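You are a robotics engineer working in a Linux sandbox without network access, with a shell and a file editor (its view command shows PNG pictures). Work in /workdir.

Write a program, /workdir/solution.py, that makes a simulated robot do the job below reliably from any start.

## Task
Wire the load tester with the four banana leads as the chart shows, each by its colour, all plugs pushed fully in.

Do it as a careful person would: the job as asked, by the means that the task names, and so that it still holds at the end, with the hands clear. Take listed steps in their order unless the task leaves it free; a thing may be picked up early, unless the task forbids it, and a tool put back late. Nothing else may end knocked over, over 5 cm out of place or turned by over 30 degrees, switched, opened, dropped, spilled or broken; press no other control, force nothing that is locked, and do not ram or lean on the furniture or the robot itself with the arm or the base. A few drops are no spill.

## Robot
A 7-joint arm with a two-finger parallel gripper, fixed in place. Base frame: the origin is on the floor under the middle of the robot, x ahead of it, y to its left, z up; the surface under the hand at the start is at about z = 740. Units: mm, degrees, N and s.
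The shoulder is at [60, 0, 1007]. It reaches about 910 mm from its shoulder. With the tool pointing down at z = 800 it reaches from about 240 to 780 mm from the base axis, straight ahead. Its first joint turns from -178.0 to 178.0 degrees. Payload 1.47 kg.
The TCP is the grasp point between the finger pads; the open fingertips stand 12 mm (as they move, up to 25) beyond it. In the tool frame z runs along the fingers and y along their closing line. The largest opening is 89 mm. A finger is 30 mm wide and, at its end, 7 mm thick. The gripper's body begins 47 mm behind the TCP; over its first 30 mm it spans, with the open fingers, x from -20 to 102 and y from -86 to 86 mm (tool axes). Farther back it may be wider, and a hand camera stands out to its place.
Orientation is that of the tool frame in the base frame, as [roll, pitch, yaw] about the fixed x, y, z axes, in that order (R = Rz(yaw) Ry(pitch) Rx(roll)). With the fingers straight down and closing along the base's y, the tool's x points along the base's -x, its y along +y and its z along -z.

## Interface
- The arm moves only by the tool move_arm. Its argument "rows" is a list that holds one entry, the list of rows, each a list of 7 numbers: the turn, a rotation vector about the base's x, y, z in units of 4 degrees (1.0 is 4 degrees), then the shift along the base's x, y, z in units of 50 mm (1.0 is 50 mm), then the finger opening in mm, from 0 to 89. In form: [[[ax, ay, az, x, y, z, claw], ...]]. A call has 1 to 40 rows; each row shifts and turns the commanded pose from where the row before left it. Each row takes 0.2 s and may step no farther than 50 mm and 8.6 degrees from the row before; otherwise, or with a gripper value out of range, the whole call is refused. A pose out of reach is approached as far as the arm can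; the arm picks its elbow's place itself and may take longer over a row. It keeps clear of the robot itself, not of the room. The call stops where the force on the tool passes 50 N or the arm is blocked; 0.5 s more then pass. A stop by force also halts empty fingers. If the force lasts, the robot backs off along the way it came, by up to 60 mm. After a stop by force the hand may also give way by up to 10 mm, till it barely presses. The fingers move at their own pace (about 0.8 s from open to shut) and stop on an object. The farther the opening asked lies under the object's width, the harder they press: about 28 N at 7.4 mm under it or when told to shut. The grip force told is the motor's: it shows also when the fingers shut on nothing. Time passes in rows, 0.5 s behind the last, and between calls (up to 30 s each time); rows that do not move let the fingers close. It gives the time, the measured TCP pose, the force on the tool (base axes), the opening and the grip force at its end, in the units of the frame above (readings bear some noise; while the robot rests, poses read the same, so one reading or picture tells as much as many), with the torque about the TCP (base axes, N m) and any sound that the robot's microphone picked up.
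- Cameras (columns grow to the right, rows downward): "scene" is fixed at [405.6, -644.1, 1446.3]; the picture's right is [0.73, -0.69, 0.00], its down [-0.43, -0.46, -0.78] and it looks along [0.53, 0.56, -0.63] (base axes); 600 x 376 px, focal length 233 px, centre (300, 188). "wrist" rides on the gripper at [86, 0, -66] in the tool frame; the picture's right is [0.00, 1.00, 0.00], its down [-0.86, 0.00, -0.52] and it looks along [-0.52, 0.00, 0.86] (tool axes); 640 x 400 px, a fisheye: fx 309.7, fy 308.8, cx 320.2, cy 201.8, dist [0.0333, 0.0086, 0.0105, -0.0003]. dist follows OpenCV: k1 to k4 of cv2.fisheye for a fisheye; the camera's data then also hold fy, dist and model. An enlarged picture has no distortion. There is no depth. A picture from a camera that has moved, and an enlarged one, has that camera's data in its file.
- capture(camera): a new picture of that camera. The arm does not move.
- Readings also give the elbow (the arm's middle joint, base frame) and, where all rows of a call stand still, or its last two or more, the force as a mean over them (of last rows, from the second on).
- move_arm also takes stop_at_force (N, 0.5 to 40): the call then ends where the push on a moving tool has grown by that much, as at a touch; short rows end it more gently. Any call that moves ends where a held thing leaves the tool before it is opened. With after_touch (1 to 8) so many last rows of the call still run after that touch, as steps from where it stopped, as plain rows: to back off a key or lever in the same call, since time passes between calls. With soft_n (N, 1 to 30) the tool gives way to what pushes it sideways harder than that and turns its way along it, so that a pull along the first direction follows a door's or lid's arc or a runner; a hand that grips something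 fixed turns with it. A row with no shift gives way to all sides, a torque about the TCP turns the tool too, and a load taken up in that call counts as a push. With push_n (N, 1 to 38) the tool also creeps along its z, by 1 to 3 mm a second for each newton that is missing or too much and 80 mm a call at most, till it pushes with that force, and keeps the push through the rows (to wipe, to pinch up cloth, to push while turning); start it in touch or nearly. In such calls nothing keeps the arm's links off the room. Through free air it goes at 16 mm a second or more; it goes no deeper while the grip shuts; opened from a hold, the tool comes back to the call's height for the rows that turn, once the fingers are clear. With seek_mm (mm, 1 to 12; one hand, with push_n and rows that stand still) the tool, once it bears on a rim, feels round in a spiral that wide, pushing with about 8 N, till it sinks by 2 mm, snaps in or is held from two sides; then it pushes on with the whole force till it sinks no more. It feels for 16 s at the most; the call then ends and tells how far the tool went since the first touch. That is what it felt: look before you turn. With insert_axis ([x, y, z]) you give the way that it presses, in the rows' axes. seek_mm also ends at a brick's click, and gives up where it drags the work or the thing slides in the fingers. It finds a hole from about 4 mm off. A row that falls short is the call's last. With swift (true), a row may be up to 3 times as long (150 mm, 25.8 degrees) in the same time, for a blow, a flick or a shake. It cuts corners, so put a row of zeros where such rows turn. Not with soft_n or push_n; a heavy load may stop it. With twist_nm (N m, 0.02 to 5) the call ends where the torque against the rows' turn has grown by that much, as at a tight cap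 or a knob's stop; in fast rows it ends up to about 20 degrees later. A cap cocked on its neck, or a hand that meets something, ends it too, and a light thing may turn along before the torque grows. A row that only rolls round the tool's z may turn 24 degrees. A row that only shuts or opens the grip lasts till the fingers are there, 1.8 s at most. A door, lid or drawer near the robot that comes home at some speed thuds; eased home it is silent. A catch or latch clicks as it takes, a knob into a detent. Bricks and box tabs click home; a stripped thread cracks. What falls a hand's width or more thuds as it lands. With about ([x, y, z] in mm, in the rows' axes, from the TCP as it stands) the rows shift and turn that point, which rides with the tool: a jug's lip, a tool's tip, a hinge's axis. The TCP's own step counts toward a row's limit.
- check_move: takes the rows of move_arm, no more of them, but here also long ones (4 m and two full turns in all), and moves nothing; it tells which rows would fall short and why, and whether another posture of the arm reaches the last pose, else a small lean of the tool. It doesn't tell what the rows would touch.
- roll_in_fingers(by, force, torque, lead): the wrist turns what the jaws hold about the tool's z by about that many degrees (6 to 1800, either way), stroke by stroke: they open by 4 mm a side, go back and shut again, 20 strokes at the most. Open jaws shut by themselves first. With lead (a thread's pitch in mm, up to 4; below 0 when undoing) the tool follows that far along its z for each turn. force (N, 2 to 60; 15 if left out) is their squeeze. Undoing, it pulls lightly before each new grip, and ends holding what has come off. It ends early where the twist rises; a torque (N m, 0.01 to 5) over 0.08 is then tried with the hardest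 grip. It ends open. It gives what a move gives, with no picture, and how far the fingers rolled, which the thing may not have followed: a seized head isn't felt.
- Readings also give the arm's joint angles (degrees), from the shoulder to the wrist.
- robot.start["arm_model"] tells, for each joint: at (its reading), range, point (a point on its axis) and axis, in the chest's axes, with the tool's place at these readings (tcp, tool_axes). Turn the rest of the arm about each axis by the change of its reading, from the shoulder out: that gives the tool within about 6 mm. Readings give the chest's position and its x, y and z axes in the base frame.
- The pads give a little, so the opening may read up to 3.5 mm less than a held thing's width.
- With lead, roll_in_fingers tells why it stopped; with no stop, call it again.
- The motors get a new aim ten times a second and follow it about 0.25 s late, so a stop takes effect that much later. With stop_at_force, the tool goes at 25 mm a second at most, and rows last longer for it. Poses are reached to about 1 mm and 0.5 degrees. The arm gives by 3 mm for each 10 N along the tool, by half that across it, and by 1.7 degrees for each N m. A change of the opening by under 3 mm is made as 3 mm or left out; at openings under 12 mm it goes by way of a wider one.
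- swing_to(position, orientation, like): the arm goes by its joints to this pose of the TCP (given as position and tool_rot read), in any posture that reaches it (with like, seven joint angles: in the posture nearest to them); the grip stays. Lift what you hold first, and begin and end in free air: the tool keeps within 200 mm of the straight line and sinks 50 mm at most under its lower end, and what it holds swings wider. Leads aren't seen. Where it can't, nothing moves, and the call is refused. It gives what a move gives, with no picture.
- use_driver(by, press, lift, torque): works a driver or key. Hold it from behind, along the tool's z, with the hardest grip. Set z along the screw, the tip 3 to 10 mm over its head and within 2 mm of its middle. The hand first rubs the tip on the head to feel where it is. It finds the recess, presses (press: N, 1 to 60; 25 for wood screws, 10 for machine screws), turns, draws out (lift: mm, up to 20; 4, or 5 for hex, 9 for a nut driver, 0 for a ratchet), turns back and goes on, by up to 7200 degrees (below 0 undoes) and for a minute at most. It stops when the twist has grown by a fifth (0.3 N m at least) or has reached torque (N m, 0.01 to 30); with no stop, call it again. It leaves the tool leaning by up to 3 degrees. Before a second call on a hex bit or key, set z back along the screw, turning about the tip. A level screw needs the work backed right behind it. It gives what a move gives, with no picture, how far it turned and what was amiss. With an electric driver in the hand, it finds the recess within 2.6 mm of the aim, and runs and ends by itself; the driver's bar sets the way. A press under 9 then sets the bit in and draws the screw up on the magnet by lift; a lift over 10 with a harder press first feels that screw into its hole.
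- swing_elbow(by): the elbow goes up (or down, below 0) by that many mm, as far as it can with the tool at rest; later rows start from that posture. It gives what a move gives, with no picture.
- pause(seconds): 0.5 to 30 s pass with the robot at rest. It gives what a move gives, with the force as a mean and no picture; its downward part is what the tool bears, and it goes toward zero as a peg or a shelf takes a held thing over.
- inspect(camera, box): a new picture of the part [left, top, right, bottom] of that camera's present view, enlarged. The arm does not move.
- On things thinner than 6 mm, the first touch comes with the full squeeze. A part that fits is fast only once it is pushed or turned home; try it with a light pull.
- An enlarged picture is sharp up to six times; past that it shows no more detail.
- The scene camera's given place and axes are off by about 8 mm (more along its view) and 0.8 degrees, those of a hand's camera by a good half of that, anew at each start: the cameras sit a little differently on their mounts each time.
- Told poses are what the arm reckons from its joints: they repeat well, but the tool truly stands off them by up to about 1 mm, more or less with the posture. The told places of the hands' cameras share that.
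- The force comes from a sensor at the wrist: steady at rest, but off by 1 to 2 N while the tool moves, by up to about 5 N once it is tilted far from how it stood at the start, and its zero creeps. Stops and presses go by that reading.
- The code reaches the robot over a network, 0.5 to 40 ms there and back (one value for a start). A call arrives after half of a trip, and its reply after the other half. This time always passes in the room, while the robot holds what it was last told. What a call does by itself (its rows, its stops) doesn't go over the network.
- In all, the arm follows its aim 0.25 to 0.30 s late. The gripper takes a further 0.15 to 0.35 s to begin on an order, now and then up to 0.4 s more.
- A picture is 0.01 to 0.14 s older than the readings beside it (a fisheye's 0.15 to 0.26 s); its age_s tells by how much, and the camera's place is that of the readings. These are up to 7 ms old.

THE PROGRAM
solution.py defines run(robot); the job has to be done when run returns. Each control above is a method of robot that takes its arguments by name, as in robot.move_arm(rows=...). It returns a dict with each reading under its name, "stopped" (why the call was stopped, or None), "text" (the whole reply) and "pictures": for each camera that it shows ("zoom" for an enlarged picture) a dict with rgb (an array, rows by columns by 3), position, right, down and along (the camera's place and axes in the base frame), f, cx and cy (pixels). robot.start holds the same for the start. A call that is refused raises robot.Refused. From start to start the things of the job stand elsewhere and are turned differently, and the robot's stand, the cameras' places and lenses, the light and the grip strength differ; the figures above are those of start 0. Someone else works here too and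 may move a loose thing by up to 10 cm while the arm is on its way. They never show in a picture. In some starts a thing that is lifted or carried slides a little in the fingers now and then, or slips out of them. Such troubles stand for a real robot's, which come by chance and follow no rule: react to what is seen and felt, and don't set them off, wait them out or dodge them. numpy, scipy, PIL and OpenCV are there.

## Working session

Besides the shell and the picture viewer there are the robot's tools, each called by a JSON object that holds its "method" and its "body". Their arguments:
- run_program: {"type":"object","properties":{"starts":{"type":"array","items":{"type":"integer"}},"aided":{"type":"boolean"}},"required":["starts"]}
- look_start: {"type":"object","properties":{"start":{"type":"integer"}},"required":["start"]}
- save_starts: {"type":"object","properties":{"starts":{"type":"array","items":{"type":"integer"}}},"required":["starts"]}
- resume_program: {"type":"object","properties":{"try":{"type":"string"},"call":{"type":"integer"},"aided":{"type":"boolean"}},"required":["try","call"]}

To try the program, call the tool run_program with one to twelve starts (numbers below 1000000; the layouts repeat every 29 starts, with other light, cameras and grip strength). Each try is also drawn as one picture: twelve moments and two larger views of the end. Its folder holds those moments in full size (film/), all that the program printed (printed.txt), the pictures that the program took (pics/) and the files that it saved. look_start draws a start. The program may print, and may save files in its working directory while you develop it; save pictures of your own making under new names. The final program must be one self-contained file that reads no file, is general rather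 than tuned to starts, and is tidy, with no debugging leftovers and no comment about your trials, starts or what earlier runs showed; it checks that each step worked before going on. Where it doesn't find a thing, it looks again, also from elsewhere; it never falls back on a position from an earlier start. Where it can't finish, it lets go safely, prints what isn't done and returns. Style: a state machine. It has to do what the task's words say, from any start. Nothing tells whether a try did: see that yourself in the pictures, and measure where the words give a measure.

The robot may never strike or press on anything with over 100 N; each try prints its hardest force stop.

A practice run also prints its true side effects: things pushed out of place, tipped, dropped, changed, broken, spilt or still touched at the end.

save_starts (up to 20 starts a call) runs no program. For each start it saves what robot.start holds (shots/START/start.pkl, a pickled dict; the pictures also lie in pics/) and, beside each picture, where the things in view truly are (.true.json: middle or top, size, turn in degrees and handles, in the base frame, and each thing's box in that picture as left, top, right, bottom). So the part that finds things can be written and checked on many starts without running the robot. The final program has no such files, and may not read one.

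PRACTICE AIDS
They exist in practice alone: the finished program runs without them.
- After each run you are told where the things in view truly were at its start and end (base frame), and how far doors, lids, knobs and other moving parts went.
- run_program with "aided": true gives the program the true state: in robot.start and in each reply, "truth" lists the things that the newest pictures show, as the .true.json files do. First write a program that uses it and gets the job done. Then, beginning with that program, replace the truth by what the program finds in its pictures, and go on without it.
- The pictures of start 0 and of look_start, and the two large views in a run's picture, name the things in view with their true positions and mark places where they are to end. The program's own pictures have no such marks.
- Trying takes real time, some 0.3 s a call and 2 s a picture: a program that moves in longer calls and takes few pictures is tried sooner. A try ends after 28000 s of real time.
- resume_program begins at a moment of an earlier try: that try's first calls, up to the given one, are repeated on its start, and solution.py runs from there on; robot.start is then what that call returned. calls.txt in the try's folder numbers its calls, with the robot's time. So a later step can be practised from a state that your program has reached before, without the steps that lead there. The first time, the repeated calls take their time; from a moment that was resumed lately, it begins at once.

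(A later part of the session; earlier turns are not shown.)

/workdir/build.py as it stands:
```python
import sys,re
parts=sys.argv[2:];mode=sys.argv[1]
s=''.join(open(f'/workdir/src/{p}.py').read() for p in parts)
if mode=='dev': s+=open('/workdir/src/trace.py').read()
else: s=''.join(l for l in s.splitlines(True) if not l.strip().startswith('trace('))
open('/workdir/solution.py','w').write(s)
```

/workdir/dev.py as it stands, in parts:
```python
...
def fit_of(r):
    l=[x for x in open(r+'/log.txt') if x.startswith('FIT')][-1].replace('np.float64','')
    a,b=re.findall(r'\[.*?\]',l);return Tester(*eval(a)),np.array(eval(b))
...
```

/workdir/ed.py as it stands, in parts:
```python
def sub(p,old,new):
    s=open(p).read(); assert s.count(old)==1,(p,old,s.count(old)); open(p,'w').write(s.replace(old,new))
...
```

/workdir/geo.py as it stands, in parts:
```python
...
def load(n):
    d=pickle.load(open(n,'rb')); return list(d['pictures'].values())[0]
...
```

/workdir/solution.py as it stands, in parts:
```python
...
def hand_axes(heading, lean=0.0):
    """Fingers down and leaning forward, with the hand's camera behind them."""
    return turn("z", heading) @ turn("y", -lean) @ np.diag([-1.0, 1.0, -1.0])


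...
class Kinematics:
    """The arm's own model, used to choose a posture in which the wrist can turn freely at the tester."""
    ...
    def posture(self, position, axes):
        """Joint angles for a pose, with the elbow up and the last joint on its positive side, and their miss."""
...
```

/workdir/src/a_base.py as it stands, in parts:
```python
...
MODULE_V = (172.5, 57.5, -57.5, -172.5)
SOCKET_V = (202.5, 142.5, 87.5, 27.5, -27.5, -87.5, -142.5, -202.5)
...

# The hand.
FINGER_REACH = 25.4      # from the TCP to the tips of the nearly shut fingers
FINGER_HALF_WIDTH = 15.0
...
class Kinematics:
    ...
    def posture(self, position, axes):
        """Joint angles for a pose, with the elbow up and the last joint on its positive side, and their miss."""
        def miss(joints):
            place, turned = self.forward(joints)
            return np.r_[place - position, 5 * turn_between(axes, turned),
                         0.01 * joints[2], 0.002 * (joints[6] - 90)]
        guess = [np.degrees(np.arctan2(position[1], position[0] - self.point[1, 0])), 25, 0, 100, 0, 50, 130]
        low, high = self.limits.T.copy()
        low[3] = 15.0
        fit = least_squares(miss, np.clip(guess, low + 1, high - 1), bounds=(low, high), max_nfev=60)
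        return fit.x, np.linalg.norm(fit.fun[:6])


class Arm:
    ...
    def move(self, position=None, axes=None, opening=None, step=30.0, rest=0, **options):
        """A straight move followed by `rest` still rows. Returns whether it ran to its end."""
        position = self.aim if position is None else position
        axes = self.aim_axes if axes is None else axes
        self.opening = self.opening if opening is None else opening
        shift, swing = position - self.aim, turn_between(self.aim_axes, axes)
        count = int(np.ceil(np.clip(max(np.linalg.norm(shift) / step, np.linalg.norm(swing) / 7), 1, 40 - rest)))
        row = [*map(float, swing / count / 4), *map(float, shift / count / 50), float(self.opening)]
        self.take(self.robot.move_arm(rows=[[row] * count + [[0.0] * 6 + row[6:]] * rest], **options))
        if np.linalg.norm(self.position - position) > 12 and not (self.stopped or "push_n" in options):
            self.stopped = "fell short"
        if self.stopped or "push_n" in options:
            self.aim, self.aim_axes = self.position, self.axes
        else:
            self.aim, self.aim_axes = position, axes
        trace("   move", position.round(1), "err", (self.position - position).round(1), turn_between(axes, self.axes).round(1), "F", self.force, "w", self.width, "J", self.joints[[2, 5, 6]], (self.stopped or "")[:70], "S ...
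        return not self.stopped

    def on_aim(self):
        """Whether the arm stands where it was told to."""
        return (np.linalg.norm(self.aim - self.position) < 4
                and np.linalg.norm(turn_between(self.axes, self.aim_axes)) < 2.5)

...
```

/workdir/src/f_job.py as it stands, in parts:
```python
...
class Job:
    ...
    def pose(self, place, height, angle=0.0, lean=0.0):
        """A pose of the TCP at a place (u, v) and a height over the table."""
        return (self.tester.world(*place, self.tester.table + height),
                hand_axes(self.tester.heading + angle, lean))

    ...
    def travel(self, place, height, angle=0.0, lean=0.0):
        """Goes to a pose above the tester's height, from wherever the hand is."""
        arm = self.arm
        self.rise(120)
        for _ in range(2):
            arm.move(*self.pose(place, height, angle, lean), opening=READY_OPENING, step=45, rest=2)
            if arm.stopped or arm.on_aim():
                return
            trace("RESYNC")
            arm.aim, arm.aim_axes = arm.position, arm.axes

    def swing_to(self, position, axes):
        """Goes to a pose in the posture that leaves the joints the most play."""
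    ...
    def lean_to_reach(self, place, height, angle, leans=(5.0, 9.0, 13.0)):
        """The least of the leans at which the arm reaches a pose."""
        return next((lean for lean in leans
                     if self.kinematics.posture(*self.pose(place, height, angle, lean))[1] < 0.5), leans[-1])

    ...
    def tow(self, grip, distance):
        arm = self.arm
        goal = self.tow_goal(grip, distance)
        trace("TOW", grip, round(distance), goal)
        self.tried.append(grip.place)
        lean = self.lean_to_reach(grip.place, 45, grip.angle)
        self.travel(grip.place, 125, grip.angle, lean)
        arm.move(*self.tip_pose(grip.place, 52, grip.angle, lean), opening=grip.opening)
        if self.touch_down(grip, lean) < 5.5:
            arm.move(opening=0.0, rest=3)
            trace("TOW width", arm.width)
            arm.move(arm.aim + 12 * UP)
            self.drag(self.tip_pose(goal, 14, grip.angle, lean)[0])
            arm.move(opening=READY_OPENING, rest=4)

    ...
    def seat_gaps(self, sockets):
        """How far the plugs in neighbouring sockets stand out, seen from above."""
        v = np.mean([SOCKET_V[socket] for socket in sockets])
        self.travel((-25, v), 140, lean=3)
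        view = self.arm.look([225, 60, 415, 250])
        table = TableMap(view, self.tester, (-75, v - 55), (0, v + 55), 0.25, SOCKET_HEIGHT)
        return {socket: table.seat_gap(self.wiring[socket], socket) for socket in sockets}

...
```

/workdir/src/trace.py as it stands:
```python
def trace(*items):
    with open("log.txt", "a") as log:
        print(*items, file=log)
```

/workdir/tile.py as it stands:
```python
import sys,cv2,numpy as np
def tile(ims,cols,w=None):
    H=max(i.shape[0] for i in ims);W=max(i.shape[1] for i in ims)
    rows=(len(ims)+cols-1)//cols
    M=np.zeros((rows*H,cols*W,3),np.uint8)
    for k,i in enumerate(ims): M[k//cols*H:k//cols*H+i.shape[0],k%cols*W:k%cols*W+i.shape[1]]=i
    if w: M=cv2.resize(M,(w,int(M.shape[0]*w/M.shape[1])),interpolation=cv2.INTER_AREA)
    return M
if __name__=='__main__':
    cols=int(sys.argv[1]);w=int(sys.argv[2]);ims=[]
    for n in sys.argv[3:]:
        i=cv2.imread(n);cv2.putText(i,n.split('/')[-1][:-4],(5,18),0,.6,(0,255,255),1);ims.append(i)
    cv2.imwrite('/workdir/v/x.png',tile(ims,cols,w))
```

```bash
cd /workdir && sed -n 636,730p runs/025_start45/log.txt | cut -c1-200; sed -n 765,782p runs/025_start45/log.txt | cut -c1-200; grep -n "short" runs/025_start45/calls.txt | head -5; sed -n 1,5p runs/025_start45/calls.txt | cut -c1-300
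```

```text
   move [783.9 126.3 801.4] err [-0.3 -0.4 -0.1] [0.1 0.2 0.1] F [-18.77 -13.18   1.35] w 12.0 J [ -4.2  71.5 141.8]  
   move [783.9 126.3 801.4] err [-0.3 -0.5 -0.1] [0.  0.3 0.1] F [-0.04 -0.6   0.23] w 19.5 J [ -4.3  71.2 141.7]  
   move [778.2 120.6 851.4] err [  6.5  10.9 -46.6] [-0.1 -0.2  0.3] F [-0.1 -1.1 -0.3] w 19.5 J [ -4.4  71.3 141.9] stopped in row 3: the force on the tool changed by as much as was aske 
== survey
   move [784.7 131.5 860.1] err [-0.5 -0.7  1. ] [ 0.1 -0.3 -0. ] F [ 0.5 -0.6  0.6] w 19.5 J [ -3.8  81.8 142.8]  
   move [ 570.6  199.9 1000.1] err [ 178.2  -56.6 -113.9] [ 8.7 -8.6  0.4] F [0.8 0.  0.4] w 19.5 J [  0.7  98.8 146.1] fell short 
loose [('yellow', [-49.0, -254.0], 10, 1.0)]
plan yellow 3 []
== look_closely
   move [790.1  55.2 865.1] err [-30.   68.4  16.7] [-7.1  6.2 -7.2] F [ 0.4 -1.4  0.3] w 19.5 J [  1.8  96.7 142. ] fell short 
plug yellow [ -47.2 -255.6] 10.1 1.0
== grasp
grasp at -11.5 angle 10  lean 9.0 opening 20 hits 0 aside -0.0
   move [794.5  58.6 819.5] err [-0.1  0.9 -0.2] [ 0.2  0.3 -0.1] F [ 0.2 -0.6  0.6] w 19.5 J [  4.2  85.1 127.3]  
   move [794.5  58.6 782.5] err [-0.2  0.7 -0. ] [ 0.1  0.3 -0.2] F [ 0.1 -0.9  0.7] w 19.5 J [  4.1  82.8 127. ]  
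   move [794.5  58.6 782.5] err [-0.3  0.7 -0. ] [ 0.1  0.3 -0.2] F [ 0.24 -0.83  0.97] w 19.5 J [  4.1  82.8 127. ]  
   move [794.7  58.1 782.5] err [-0.6  1.2 -0. ] [-0.   0.1 -0.4] F [ 0.2 -0.6  0.3] w 19.5 J [  4.   83.1 127.1]  
   move [795.   57.6 782.6] err [-0.1  1.2 -0.1] [-0.1 -0.1 -0.1] F [ 0.5 -0.6  0. ] w 19.5 J [  4.   82.7 126.5]  
   move [795.   57.6 762.6] err [-0.5  0.8  4.6] [-0.2  0.  -0.1] F [-0.1 -0.6  1.4] w 20.0 J [  4.   81.6 126.3] stopped in row 10: the force on the tool changed by as much as was ask 
stand -0.3
   move [794.5  58.4 768.2] err [-0.1 -0.1  0. ] [ 0.1 -0.1 -0. ] F [ 0.2 -0.6  0.2] w 19.5 J [  4.   81.7 126.4]  
   move [794.5  58.4 768.2] err [-0.1 -0.1  0. ] [ 0.1 -0.1 -0. ] F [ 0.33 -0.63  0.17] w 12.0 J [  4.   81.7 126.4]  
   move [778.5  39.3 776.2] err [ 9.9  9.4 -4.1] [0.3 0.2 0. ] F [ 0.5 -0.9  0. ] w 12.0 J [  4.2  84.5 125.7] fell short 
TAUT
   move [794.5  58.4 768.2] err [-0.4  0.3 -0.2] [0. 0. 0.] F [-1.2 -1.7  6. ] w 12.0 J [  4.1  81.7 126.4]  
== carry
   move [794.5  58.4 826.5] err [ 0.  -0.2  0.2] [0. 0. 0.] F [ 0.5 -0.9  0.4] w 12.0 J [  4.   85.6 126.8]  
   move [582.7 250.8 826.5] err [ 2.016e+02 -1.819e+02 -1.000e-01] [0.1 0.9 9.6] F [ 0.5 -0.5  0.2] w 12.0 J [  3.7  89.2 128.6] fell short 
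TAUT
   move [794.5  58.4 826.5] err [-0.2 -0.4 -0.4] [0. 0. 0.] F [ 0.4 -0.2  0.4] w 12.0 J [  3.9  85.2 127.4]  
== set_down
SET DOWN -80 -230 0 
   move [759.3  63.3 822.5] err [27.3 -4.2  3.4] [-0.   0.4  7.4] F [ 0.4 -0.5  0.4] w 12.0 J [  3.6  88.9 130.1] fell short 
TAUT
   move [794.5  58.4 826.5] err [ 0.  -0.4 -0.3] [0. 0. 0.] F [ 0.5 -0.4  0.7] w 12.0 J [  3.7  85.6 129.8]  
   move [794.5  58.4 768.5] err [-0.3 -0.2 -0.3] [0. 0. 0.] F [ 0.9 -0.8  0.8] w 12.0 J [  3.6  81.7 129.4]  
   move [794.2  58.2 769.2] err [ 0.   0.  -0.9] [0. 0. 0.] F [ 0.21 -0.69  0.2 ] w 19.5 J [  3.6  81.7 129.4]  
== survey
   move [794.2  58.2 860.1] err [-0.3  0.1 -1.1] [0. 0. 0.] F [ 0.7 -0.5  0. ] w 19.5 J [  3.5  86.7 130.1]  
   move [ 570.6  199.9 1000.1] err [ 201.5 -126.5 -125.3] [ 13.  -10.7   6.5] F [ 0.5 -0.8  0.4] w 19.5 J [  2.7  95.2 133. ] fell short 
loose [('yellow', [-44.0, -255.0], 7, 1.0)]
plan yellow 3 []
== look_closely
   move [794.   58.9 865.1] err [ 1.9 -0.3  0.5] [-0.2  0.6  0.1] F [ 0.49 -0.63  0.26] w 19.5 J [  5.4  88.7 129.3]  
plug yellow [ -45.4 -255.7] 7.3 1.0
== grasp
grasp at -11.5 angle 7  lean 9.0 opening 20 hits 0 aside 0.0
   move [795.2  60.3 819.5] err [ 0.5 -0.2  0.7] [-0.1  0.1  0.1] F [ 0.4 -0.5  0.6] w 19.5 J [  3.5  84.9 130. ]  
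   move [795.2  60.3 782.5] err [ 0.1  0.2 -0. ] [-0.1  0.1  0.1] F [ 0.3 -0.7  0. ] w 19.5 J [  3.4  82.6 129.7]  
   move [795.2  60.3 782.5] err [0.1 0.2 0.2] [-0.1  0.1  0.1] F [ 0.51 -0.56  0.17] w 19.5 J [  3.4  82.6 129.7]  
   move [795.2  60.3 762.5] err [-0.2 -0.2  4.7] [-0.   0.1  0.1] F [ 0.3 -0.5  1. ] w 19.5 J [  3.4  81.3 129.5] stopped in row 10: the force on the tool changed by as much as was ask 
stand -0.3
   move [795.   60.1 768.2] err [ 0.1  0.1 -0.1] [-0.1 -0.1 -0. ] F [ 0.8 -0.9  0.6] w 19.5 J [  3.4  81.4 129.5]  
   move [795.   60.1 768.2] err [0.1 0.1 0. ] [-0.1 -0.1 -0. ] F [ 0.54 -0.75  0.74] w 11.5 J [  3.4  81.4 129.5]  
   move [777.2  39.9 776.2] err [11.7 12.  -4.9] [0. 0. 0.] F [ 0.6 -0.5  0.3] w 11.5 J [  3.5  84.3 129.1] fell short 
TAUT
   move [795.   60.1 768.2] err [-0.1 -0.1  0. ] [0. 0. 0.] F [ 0.7 -0.5  0.4] w 11.5 J [  3.4  81.5 129.5]  
== carry
   move [795.   60.1 826.5] err [0.3 0.2 0.2] [-0.1 -0.1 -0. ] F [ 0.  -0.7  0. ] w 11.5 J [  3.3  85.5 130. ]  
   move [582.8 250.9 826.5] err [ 202.8 -180.2    0.6] [-0.2  0.6  6.9] F [ 0.3 -0.6  0.5] w 11.5 J [  3.1  88.9 131.7] fell short 
TAUT
   move [795.   60.1 826.5] err [-0.8 -0.3 -0.7] [0.1 0.1 0. ] F [ 0.2 -0.3  0.2] w 11.5 J [  3.2  85.4 130.6]  
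== set_down
SET DOWN -95 -235 0 
   move [752.3  49.2 822.5] err [34.3  8.4  2.7] [-0.1  0.3  5.6] F [ 0.6 -0.7  0.7] w 11.5 J [  3.1  88.9 131.9] fell short 
TAUT
   move [795.   60.1 826.5] err [-1.  -0.3 -0. ] [-0.1  0.1  0. ] F [ 0.8 -0.7  0.3] w 11.5 J [  3.1  85.9 131.9]  
   move [795.   60.1 768.5] err [ 0.1 -0.7 -0.3] [-0.1  0.1  0. ] F [ 0.7 -0.4  0.3] w 11.5 J [  3.1  81.4 131.4]  
   move [795.1  59.4 769.2] err [-0.1 -0.1  0. ] [ 0.   0.  -0.2] F [ 0.39 -0.7   0.68] w 19.5 J [  3.1  81.5 131.6]  
== survey
   move [795.   59.3 860.1] err [-0.2 -0.3 -0.1] [-0.1  0.1 -0.2] F [ 0.8 -0.5  0.3] w 19.5 J [  2.9  86.3 132.2]  
   move [ 570.6  199.9 1000.1] err [ 201.8 -125.9 -124.5] [ 12.3 -10.5   4.7] F [ 0.3 -0.3  0.7] w 19.5 J [  2.  95. 135.] fell short 
loose [('yellow', [-46.0, -257.0], 5, 1.0)]
plan yellow 3 []
== look_closely
   move [792.8  57.  865.1] err [-8.1  9.   5.4] [-2.8  2.9  0.3] F [ 0.6 -0.3  0.8] w 19.5 J [  3.5  91.9 133.3] fell short 
plug yellow [ -46.9 -256.8] 4.7 1.0
== grasp
grasp at -11.5 angle 5  lean 5.0 opening 20 hits 0 aside 0.0
   move [795.3  59.9 818.7] err [-1.1  0.2 -0.1] [ 0.1  0.1 -0.1] F [ 0.7 -0.7  0.7] w 19.5 J [  1.2  76.6 133.5]  
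   move [795.3  59.9 781.7] err [ 0.3 -0.8  0.6] [ 0.   0.  -0.1] F [ 0.2 -0.8  0.5] w 19.5 J [  2.3  71.7 133.4]  
   move [795.3  59.9 781.7] err [ 0.1 -0.8  0.3] [ 0.1  0.1 -0.1] F [ 0.23 -0.89  0.6 ] w 19.5 J [  2.3  71.7 133.4]  
   move [795.2  60.5 781.5] err [ 0.8 -0.3  1. ] [ 0.1 -0.  -0.3] F [ 0.6 -0.5  1. ] w 19.5 J [  2.3  71.8 133.5]  
   move [794.7  60.2 780.8] err [0.  0.2 0.9] [ 0.2  0.1 -0.4] F [ 0.4 -0.4  0.6] w 19.5 J [  2.3  70.9 133.5]  
   move [795.1  59.8 780.8] err [ 0.1 -0.9 -0.4] [ 0.2  0.1 -0.5] F [ 0.5 -0.1  0.7] w 19.5 J [  2.3  71.2 133.4]  
   move [795.1  59.8 760.8] err [-0.1 -0.7  5.6] [ 0.2  0.1 -0.5] F [ 0.5 -0.3  0.9] w 19.5 J [  2.2  69.7 133.3] stopped in row 10: the force on the tool changed by as much as was ask 
stand -0.3
   move [795.   59.1 767.4] err [0.1 0.  0.1] [-0.1 -0.1 -0. ] F [ 0.7 -0.4  0.6] w 19.5 J [  2.2  69.7 133.3]  
   move [795.   59.1 767.4] err [0.1 0.  0. ] [-0.1 -0.1  0.5] F [ 0.48 -0.29  0.21] w 11.5 J [  2.3  69.9 132.8]  
   move [777.8  40.4 775.4] err [ 0.4  0.6 -0.7] [ 0.  -0.   0.5] F [ 0.6 -0.4  0.1] w 11.5 J [  2.2  61.9 131.1]  
== carry
   move [777.8  40.4 825.7] err [0.1 0.9 0.2] [ 0.  -0.   0.5] F [ 0.6 -0.5  0.3] w 11.5 J [  1.9  67.3 131.3]  
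   move [583.4 251.5 825.7] err [ 0.5  0.9 -0.3] [-0.  -0.   0.3] F [ 0.7 -0.5  0.5] w 11.5 J [  3.5  42.3 159.3]  
== align
   move [594.4 262.4 801.4] err [ 0.8  0.8 -0.1] [-0.  -0.   0.3] F [ 0.96 -0.32  0.42] w 11.5 J [  3.3  40.8 159.9]  
   move [622.7 291.6 807.3] err [-4.3 -5.2 -5.1] [-0.7  1.1 -0.3] F [-9.06 -9.79 -0.04] w 11.5 J [  2.4  45.3 161.5]  SNAP
  push [ 15.9  27.5 781.1] [-13.6   0.6  -0.6] SNAP
   move [623.9 293.  807.4] err [-4.5 -5.7 -5.3] [-0.9  1.1 -0.4] F [-7.74 -9.84 -1.08] w 11.5 J [  2.3  45.7 161.7]  
  push [ 17.2  27.3 781. ] [-12.7  -0.4  -1.6] 
   move [625.2 294.2 807.3] err [-5.8 -6.9 -5.2] [-1.   1.1 -0.5] F [-11.21 -12.15   1.46] w 11.5 J [  2.3  45.7 161.7]  
  push [ 17.2  27.3 781. ] [-16.8   0.4   0.9] 
   move [626.4 295.6 807.9] err [-6.9 -8.4 -5.8] [-1.   1.3 -0.4] F [-14.96 -14.4    2.2 ] w 11.5 J [  2.5  46.  161.2] fell short 
  push [ 17.1  27.4 780.9] [-21.    1.5   1.6] 
OUTCOME 3 home 17.1 21
   move [619.9 287.6 802.1] err [-0.2 -0.3  0. ] [-0.1  0.3  0.2] F [-16.53 -15.7    3.04] w 11.5 J [  2.4  46.3 161.2]  
   move [619.9 287.6 802.1] err [-0.2 -0.3  0. ] [-0.1  0.3  0. ] F [ 0.84 -0.59  0.56] w 19.5 J [  2.4  46.2 161.2]  
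   move [614.2 281.9 852.1] err [7.6 8.9 5.5] [ 1.1 -1.4  0.1] F [ 0.7 -0.5  0.3] w 19.5 J [  2.3  49.8 161. ] fell short 
== survey
== verify
   move [515.8 389.  880.1] err [-0.3  0.1  0.6] [0.1 0.1 0.1] F [ 0.61 -0.4   0.52] w 19.5 J [  1.3  54.3 175.5]  
seat 0 black body 0.94 side -0.75 [[0.98, 0.25], [0.99, 0.25]]
seat 1 red body 1.0 side -0.25 [[1.0, 0.0], [0.99, 0.75]]
   move [597.1 307.7 880.1] err [ 0.5 -0.4 -0.4] [ 0.1  0.1 -0. ] F [ 0.99 -0.61  0.62] w 19.5 J [ -1.1  56.6 163.4]  
1 8.1 s swing_to
2 10.7 s move_arm
3 10.8 s capture
4 13.2 s move_arm
5 13.3 s inspect
```

```bash
cd /workdir && python3 -c "
import pickle
s=pickle.load(open('shots/0/start.pkl','rb'))
print(s['arm_model'])
"; cat rs.py; cat b.sh; cat src/trace.py
```

```text
{'at': [59.45, -20.44, -0.16, 122.68, -0.06, 77.75, -120.73], 'range': [[-175.0, 175.0], [-116.0, 118.0], [-175.0, 175.0], [-3.0, 181.0], [-175.0, 175.0], [-95.0, 178.0], [-175.0, 175.0]], 'point': [[60.0, 0.0, 0.0], [60.0, 0.0, 0.0], [8.0, -88.1, 274.6], [33.1, -45.8, 292.9], [212.4, 256.1, 296.0], [212.4, 256.1, 296.0], [251.2, 321.4, 199.0]], 'axis': [[0.0, 0.0, 1.0], [-0.8612, 0.5083, 0.0], [-0.1775, -0.3007, 0.937], [-0.8598, 0.5106, 0.001], [0.4988, 0.8404, -0.212], [-0.8599, 0.5104, -0.0001], [0.0001, 0.0, -1.0]], 'slides': [False, False, False, False, False, False, False], 'tcp': [251.2, 321.5, 49.2], 'tool_axes': [[-1.0, -0.0008, -0.0001], [-0.0008, 1.0, 0.0], [0.0001, 0.0, -1.0]]}
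"""rs.py RUN LOGLINE [maxpicks]: dev build that goes on from a survey of an earlier try"""
import subprocess,sys
subprocess.run(['sh','b.sh'])
from dev import *
r,n=sys.argv[1],int(sys.argv[2]);t,mount=fit_of(r);L=open(r+'/log.txt').readlines()[:n]
st=int(r.split('start')[1]);s=pickle.load(open('shots/%d/start.pkl'%(st%29),'rb'))
filled={int(l.split()[1]) for l in L if l.startswith('OUTCOME') and l.split()[2]!='rim'}
open('solution.py','a').write('''

def run(robot):
    robot.start.setdefault("arm_model", %r)
    robot.start.setdefault("chest position", %r)
    job = Job(robot)
    job.tester = Tester(*%r)
    job.arm.mount = np.array(%r)
    job.wiring = ["black", "red", "red", "yellow", "black", "blue", "blue", "yellow"]
    job.filled = %r or set()
    job.MAX_PICKS = %d
    trace("FIT", %r, job.arm.mount.tolist())
    job.find_tester = job.survey
    job.run()
'''%(json.loads(json.dumps(s['arm_model'],default=lambda a:a.tolist())),list(map(float,s['chest position'])),[*map(float,t.origin[:2]),t.heading,t.table],mount.tolist(),filled,int(sys.argv[3]) if len(sys.argv)>3 else 50,[*map(float,t.origin[:2]),t.heading,t.table]))
print(filled,L[-1][:60]);subprocess.run(['python3','callno.py',r,str(n)])
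cd /workdir; python3 build.py ${1:-dev} a_base b_tester c_plugs d_held e_plan f_job && python3 -c "import solution"


def trace(*items):
    with open("log.txt", "a") as log:
        print(*items, file=log)
```

```bash
cd /workdir && cat > t22.py <<'E'
import pickle,numpy as np
from solution import *
from dev import fit_of
s=pickle.load(open('shots/16/start.pkl','rb'))
print(s['chest position'], s['arm_model']['point'][:2])
k=Kinematics(s)
t,m=fit_of('runs/025_start45')
print(t.origin,t.heading)
for z in (768,826,865):
  for lean in (0,5,9,13,17,21):
    j,miss=k.posture(np.array([794.5,58.4,z]),hand_axes(t.heading+10,lean))
    print(z,lean,j.round(0),round(miss,2))
import json,glob
for i in range(19):
    try:
        s=pickle.load(open(f'shots/{i}/start.pkl','rb'))
        print(i,s['chest position'])
    except Exception as e: print(i,e)
E
python3 t22.py; cat testers.json | head -c 1500
```

```text
[-0.0, -0.1, 1006.9] [[60.0, 0.0, 0.0], [60.0, 0.0, 0.0]]
[655.457 284.724   0.   ] 45.006
768 0 [  4.  79.   0.  23.  -0.  77. 130.] 9.13
768 5 [  3.  76.  -0.  30.   5.  71. 127.] 0.0
768 9 [  3.  68.  -0.  45.   9.  62. 124.] 0.0
768 13 [  2.  65.  -0.  52.  13.  56. 120.] 0.0
768 17 [  1.  62.  -0.  58.  18.  51. 116.] 0.0
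768 21 [  1.  60.  -0.  62.  24.  48. 111.] 0.0
826 0 [  4.  74.   0.  23.  -0.  81. 130.] 11.47
826 5 [  3.  75.   4.  23.   0.  79. 128.] 1.1
826 9 [  3.  64.  -0.  42.   8.  68. 125.] 0.0
826 13 [  2.  60.  -0.  51.  12.  62. 122.] 0.0
826 17 [  1.  57.  -0.  57.  17.  57. 118.] 0.0
826 21 [  0.  55.  -0.  62.  22.  53. 113.] 0.0
865 0 [  4.  71.   0.  23.  -0.  84. 130.] 15.15
865 5 [  2.  71.   4.  23.  -0.  82. 129.] 4.7
865 9 [  3.  64.  -0.  37.   8.  74. 126.] 0.0
865 13 [  2.  58.  -0.  48.  12.  67. 123.] 0.0
865 17 [  1.  55.  -0.  55.  16.  61. 119.] 0.0
865 21 [  0.  52.  -0.  60.  21.  57. 115.] 0.0
0 [0.1, -0.0, 1006.8]
1 [-0.0, 0.1, 1007.0]
2 [0.0, 0.2, 1007.2]
3 [-0.0, 0.1, 1007.2]
4 [0.1, -0.0, 1007.1]
5 [-0.0, -0.3, 1007.2]
6 [0.0, -0.0, 1006.9]
7 [-0.2, -0.1, 1007.0]
8 [-0.1, 0.1, 1006.9]
9 [0.1, -0.2, 1007.1]
10 [-0.0, -0.0, 1007.1]
11 [0.1, 0.1, 1006.9]
12 [0.0, -0.3, 1007.1]
13 [0.0, -0.1, 1006.9]
14 [0.1, 0.1, 1007.0]
15 [0.1, -0.1, 1006.9]
16 [-0.0, -0.1, 1006.9]
17 [0.0, 0.0, 1006.9]
18 [-0.0, -0.0, 1006.9]
{"0": [546.0, 316.0, 44.0], "1": [624.0, 244.0, 44.0], "2": [270.0, 562.0, 92.0], "3": [534.0, 304.0, 44.0], "4": [546.0, -158.0, 0.0], "5": [552.0, -146.0, 0.0], "6": [570.0, 346.0, 44.0], "7": [618.0, 316.0, 44.0], "8": [618.0, 322.0, 44.0], "9": [612.0, 316.0, 44.0], "10": [576.0, 352.0, 44.0], "11": [498.0, 346.0, 44.0], "12": [540.0, 316.0, 44.0], "13": [522.0, 364.0, 44.0], "14": [576.0, 280.0, 44.0], "15": [576.0, 352.0, 44.0], "16": [636.0, 268.0, 44.0], "17": [552.0, -260.0, 0.0], "18": [570.0, 418.0, 44.0]}
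```

```bash
cd /workdir && cat ed.py && cp -r src src_v5 && cat > e5.py <<'E'
from ed import *
sub(A,'''# The hand.
''','''# The arm and its hand.
STRAIGHT_ELBOW = 23.0    # the fourth joint's reading with the arm stretched out
''')
sub(A,"low[3] = 15.0","low[3] = STRAIGHT_ELBOW + 12")
sub(A,'''        if np.linalg.norm(self.position - position) > 12 and not (self.stopped or "push_n" in options):
''','''        give = 12 + np.linalg.norm(self.force)
        if np.linalg.norm(self.position - position) > give and not (self.stopped or "push_n" in options):
''')
sub(A,'self.joints[[2, 5, 6]]','self.joints[[2, 3, 6]]')
sub(F,'''            if arm.stopped or arm.on_aim():
                return
            trace("RESYNC")
            arm.aim, arm.aim_axes = arm.position, arm.axes
''','''            if arm.joints[3] < STRAIGHT_ELBOW:
                self.swing_to(*self.pose((-150, 0), 300))
            elif arm.stopped or arm.on_aim():
                return
            trace("RESYNC")
            arm.aim, arm.aim_axes = arm.position, arm.axes
''')
sub(F,'''        """The least of the leans at which the arm reaches a pose."""''','''        """The least of the leans at which the arm reaches a pose with its elbow still bent."""''')
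sub(F,'''        lean = self.lean_to_reach(grip.place, 45, grip.angle)
        back = plug''','''        lean = max(self.lean_to_reach(grip.place, 45, grip.angle),
                   self.lean_to_reach((-22, SOCKET_V[self.socket]), 70, 0.0, (5.0, 7.0, 9.0)))
        back = plug''')
sub(F,'''        """How far the plugs in neighbouring sockets stand out, seen from above."""
        v = np.mean([SOCKET_V[socket] for socket in sockets])
        self.travel((-25, v), 140, lean=3)
''','''        """How far the plugs in one module's sockets stand out, seen from above."""
        v = MODULE_V[sockets[0] // 2]
        lean = self.lean_to_reach((-25, v), 140, 0.0, (3.0, 5.0, 7.0))
        self.travel((-19 - 2 * lean, v), 140, lean=lean)
''')
E
python3 e5.py && sed -n '/def seat_gap/,$p' src/c_plugs.py; python3 rs.py runs/025_start45 639
```

```text
def sub(p,old,new):
    s=open(p).read(); assert s.count(old)==1,(p,old,s.count(old)); open(p,'w').write(s.replace(old,new))
def between(p,a,b,new):
    s=open(p).read(); assert s.count(a)==1,(p,a,s.count(a)); i=s.index(a); j=s.index(b,i); open(p,'w').write(s[:i]+new+s[j:])
A,B,C,D,E,F=['src/'+n+'.py' for n in 'a_base b_tester c_plugs d_held e_plan f_job'.split()]
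    def seat_gap(self, colour, socket):
        """How far the plug in a socket stands out, from where its shoulder is; None if no plug is there."""
        middles = SOCKET_V[socket] + np.arange(-4, 4.1, 0.25)
        poses = np.c_[np.full_like(middles, -22.0), middles, np.zeros_like(middles)]
        own = self.leads[colour]
        body = self.cover(own, strip((-6, 6, 7), (2.5, 5.5, 4)), poses)
        middle = middles[np.argmax(body - self.cover(own, strip((-6, 6, 7), (6.5, 9.5, 4)), poses))]
        if body.max() < 0.4:
            return None
        gaps = np.arange(-3, 18, 0.25)
        edge = np.c_[np.linspace(0.25, 5, 10), np.zeros(10)]
        steps = []
        for side in (-4.7, 4.7):
            poses = np.c_[BODY_REAR - BODY_FRONT - gaps, np.full_like(gaps, middle + side), np.zeros_like(gaps)]
            step = self.cover(self.any_lead, edge, poses) - self.cover(self.any_lead, -edge, poses)
            steps.append((step.max(), gaps[step.argmax()]))
        trace("seat", socket, colour, "body", body.max().round(2), "side", middle - SOCKET_V[socket], np.round(steps, 2).tolist())
        clear = [gap for step, gap in steps if step > 0.6] or [max(steps)[1]]
        return np.mean(clear) if np.ptp(clear) < 2 else min(clear)
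384 592.3 s move_arm
{0, 1, 2, 4, 5, 6, 7} == survey
```

{"method": "resume_program", "body": {"try": "025_start45", "call": 384}}

```text
start 45: the program ran to its end; ended at 680 s after 56 calls; force stops 0; side effects: none; picture: runs/026_start45/film.png
truly, at the start (base frame, mm): blue banana lead middle [433.0, 262.0, 743.0]; blue banana plug middle [459.0, 384.0, 746.0], turned 156.0 degrees; blue banana plug middle [507.0, 363.0, 746.0], turned 156.0 degrees; red banana lead middle [502.0, 148.0, 743.0]; red banana plug middle [557.0, 260.0, 746.0], turned 142.0 degrees; red banana plug middle [598.0, 228.0, 746.0], turned 142.0 degrees; black banana lead middle [599.0, 94.0, 743.0]; black banana plug middle [654.0, 207.0, 746.0], turned 142.0 degrees; black banana plug middle [695.0, 175.0, 746.0], turned 142.0 degrees; yellow banana lead middle [720.0, -40.0, 743.0]; yellow banana plug middle [739.0, 84.0, 746.0], turned 159.0 degrees; yellow banana plug middle [788.0, 66.0, 746.0], turned 159.0 degrees
truly, at the end (base frame, mm): blue banana lead middle [697.0, 94.0, 761.0]; blue banana plug middle [710.0, 215.0, 780.0], turned 135.0 degrees; blue banana plug middle [748.0, 176.0, 780.0], turned 135.0 degrees; red banana lead middle [482.0, 273.0, 760.0]; red banana plug middle [547.0, 378.0, 780.0], turned 135.0 degrees; red banana plug middle [586.0, 339.0, 780.0], turned 135.0 degrees; black banana lead middle [510.0, 264.0, 764.0]; black banana plug middle [505.0, 420.0, 780.0], turned 135.0 degrees; black banana plug middle [667.0, 258.0, 780.0], turned 135.0 degrees; yellow banana lead middle [647.0, 153.0, 767.0]; yellow banana plug middle [791.0, 134.0, 780.0], turned 135.0 degrees; yellow banana plug middle [628.0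, 297.0, 780.0], turned 135.0 degrees; wiring chart middle [793.0, 410.0, 873.0], turned -45.0 degrees
All eight plugs are fully in.
```

```bash
cd /workdir && cut -c1-170 runs/026_start45/log.txt | head -40; tail -22 runs/026_start45/log.txt | cut -c1-170; sh b.sh; python3 lint.py
```

```text
FIT [655.457, 284.724, 45.006, 740.093] [-0.221, -0.126, 0.005, -1.663, 0.374, 4.271]
== survey
   move [784.8 131.4 860.1] err [-0.7 -0.7  1.1] [ 0.1 -0.3 -0. ] F [ 0.5 -0.6  0.6] w 19.5 J [ -3.8  22.3 142.8]  
   move [ 570.6  199.9 1000.1] err [ 178.   -56.6 -114.1] [ 8.7 -8.6  0.4] F [0.8 0.  0.4] w 19.5 J [  0.7  -3.6 146.1] fell short 
SWING [1.98e+01 8.10e+00 2.00e-01 9.52e+01 1.00e-01 7.66e+01 1.55e+02]
   move [ 549.4  178.6 1040.1] err [ 0.1  0.1 -0.3] [ 0.1  0.  -0. ] F [0.25 0.03 0.13] w 19.5 J [  0.2  95.  155. ]  
RESYNC
   move [ 570.6  199.9 1000.1] err [ 0.3 -0.4  0.3] [ 0.1 -0.1 -0. ] F [0.53 0.15 0.53] w 19.5 J [  0.8  80.3 158.7]  
loose [('yellow', [-48.0, -254.0], 14, 0.98)]
plan yellow 3 []
== look_closely
   move [792.1  56.  865.1] err [-0.3 -0.2  0.3] [-0.1 -0.1 -0.1] F [ 1.13 -0.91  0.62] w 19.5 J [  3.7  49.9 119.2]  
plug yellow [ -43.9 -253.8] 10.5 1.0
== grasp
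grasp at -11.5 angle 11  lean 9.0 opening 20 hits 0 aside -0.0
   move [795.6  62.2 819.5] err [-0.5  0.1 -0. ] [ 0.1 -0.1  0.1] F [ 0.4 -0.7  0.2] w 19.5 J [  0.7  41.8 124.7]  
   move [795.6  62.2 782.5] err [-0.7 -0.1  0.2] [ 0.1 -0.1  0.1] F [ 0.4 -0.6  0.1] w 19.5 J [  0.7  43.8 124.1]  
   move [795.6  62.2 782.5] err [-0.5 -0.1  0.2] [ 0.1 -0.1  0.1] F [ 0.28 -0.52  0.19] w 19.5 J [  0.7  43.8 124.1]  
   move [796.1  62.3 782.4] err [0.  0.5 0.3] [ 0.1 -0.1  0.1] F [ 0.5 -0.6  0.2] w 19.5 J [  0.7  42.6 124.2]  
   move [795.7  61.8 782.2] err [-0.   0.1  0.9] [-0.3  0.1  0.3] F [ 0.6 -1.   0.1] w 19.5 J [  0.4  42.3 124.4]  
   move [795.7  62.  781.8] err [-0.2  0.   0.3] [-0.1 -0.  -0.2] F [ 0.4 -0.6  0.6] w 19.5 J [  0.6  43.6 124.6]  
   move [795.7  62.  761.8] err [-0.8  0.3  5.4] [-0.1 -0.  -0.2] F [ 0.3 -1.1  1.4] w 19.5 J [  0.5  44.  124.4] stopped in row 9: the force on the tool changed by as mu
stand -0.3
   move [794.9  62.3 768.2] err [-0.1 -0.1 -0.2] [0. 0. 0.] F [ 0.4 -0.3  0.4] w 19.5 J [  0.5  44.2 124.4]  
   move [794.9  62.3 768.2] err [-0.1 -0.1 -0.2] [0. 0. 0.] F [ 0.38 -0.43  0.37] w 11.5 J [  0.5  44.2 124.4]  
   move [776.9  40.7 776.2] err [-0.  -0.4  0.4] [0. 0. 0.] F [ 0.4 -0.5  0. ] w 11.5 J [  0.5  57.7 121.8]  
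== carry
   move [776.9  40.7 826.3] err [ 0.9 -0.1  0.5] [0. 0. 0.] F [ 0.6 -0.6  0.2] w 11.5 J [  0.   55.9 122.5]  
   move [582.5 250.8 826.3] err [ 0.5 -0.7 -0. ] [-0.2 -0.1  0.3] F [ 0.5 -0.5  0.5] w 11.5 J [ -2.4 110.2 155.1]  
== align
   move [593.4 261.7 802. ] err [ 0.3 -1.2 -0.1] [-0.2 -0.1  0.3] F [ 0.8  -0.54  0.1 ] w 11.5 J [ -2.3 107.  155.3]  
hold slide/side/pitch [-3.59  0.16  0.29] 0.89
ALIGN 3 tip [-20.8  26.7 779.8] hole [ -0.   27.4 780.3] 0.83 felt z 779.8 hold [-7.8  0.1 23.7]
lean 8.8 front 8.3
== feel
   move [602.3 270.2 812. ] err [ 0.5 -1.4  0.4] [-0.  -0.3  0.3] F [ 0.42 -0.42  0.24] w 11.5 J [ -2.5 103.7 156. ]  
   move [616.4 284.3 812. ] err [-6.8 -8.2  0. ] [-0.  -0.3  0.3] F [ 0.  -1.   0.2] w 11.5 J [ -0.7 101.1 157.4] stopped in row 9: the force on the tool changed by as mu
   move [610.2 276.7 812. ] err [-0.4 -0.7  0. ] [-0.1  0.1  0. ] F [-1.34 -1.77  0.18] w 11.5 J [ -0.8 100.9 157.5]  
FEEL 1.4 2.2
   move [607.  273.2 812. ] err [0.7 0.4 0.5] [0. 0. 0.] F [ 0.6 -0.5  0.3] w 11.5 J [ -0.8 102.  157.2]  
  push [ 16.8  27.7 781.1] [-20.5   1.    1.6] 
OUTCOME 3 home 16.8 21
   move [621.  289.4 802.6] err [-0.2 -0.4  0. ] [-0.2  0.2  0.1] F [-1.52 -0.24 -1.22] w 12.0 J [ -1.2  96.  158.2]  
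   move [621.  289.4 802.6] err [ 0.5 -0.5  0.4] [-0.1  0.3  0.1] F [-0.09 -0.38 -0.12] w 19.5 J [ -1.2  95.8 158.1]  
   move [615.3 283.7 852.6] err [ 0.8 -0.9 -0.1] [-0.2  0.2  0.1] F [ 0.8 -0.7  0.4] w 19.5 J [ -1.8  96.6 158.1]  
== survey
== verify
   move [616.1 282.8 860.1] err [ 0.5 -0.6 -0.3] [-0.2  0.2  0.1] F [ 0.4 -0.2  0.5] w 19.5 J [ -1.9  96.1 158.1]  
   move [515.8 389.  880.1] err [ 0.7 -0.6 -0.1] [-0.1  0.1  0.1] F [ 0.33 -0.14  0.71] w 19.5 J [ -0.9  95.4 174.7]  
seat 0 black body 0.93 side -0.5 [[0.99, 0.5], [0.98, 0.0]]
seat 1 red body 1.0 side -0.25 [[0.98, -0.25], [0.99, 1.0]]
   move [597.1 307.7 880.1] err [ 0.7 -0.4  0. ] [-0.1  0.1  0.1] F [ 0.88 -0.73  0.75] w 19.5 J [ -3.3  89.1 162.6]  
seat 2 red body 1.0 side 0.75 [[0.98, 0.75], [0.99, -0.25]]
seat 3 yellow body 1.0 side 0.5 [[0.99, -0.25], [0.99, 0.5]]
   move [678.4 226.4 880.1] err [ 0.4 -0.5 -0.8] [-0.1  0.1  0.1] F [ 0.77 -0.46  0.58] w 19.5 J [ -4.9  75.  152. ]  
seat 4 black body 0.91 side 0.25 [[0.98, 0.0], [1.0, 0.0]]
seat 5 blue body 1.0 side 0.25 [[0.99, -0.25], [1.0, 0.5]]
   move [759.8 145.1 880.1] err [ 0.7 -0.2  0. ] [-0.1  0.1  0.1] F [ 0.79 -0.65  0.86] w 19.5 J [ -5.4  41.9 144.1]  
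seat 6 blue body 1.0 side 0.25 [[1.0, 0.5], [0.98, -0.75]]
seat 7 yellow body 1.0 side 0.0 [[1.0, -0.5], [0.99, 0.25]]
== leave
   move [ 563.5  192.8 1010.1] err [ 0.4 -0.2  0.2] [-0.3 -0.1  0.1] F [-0.02 -0.46  0.94] w 19.5 J [ -3.5  94.8 155.5]  
long lines: []
```

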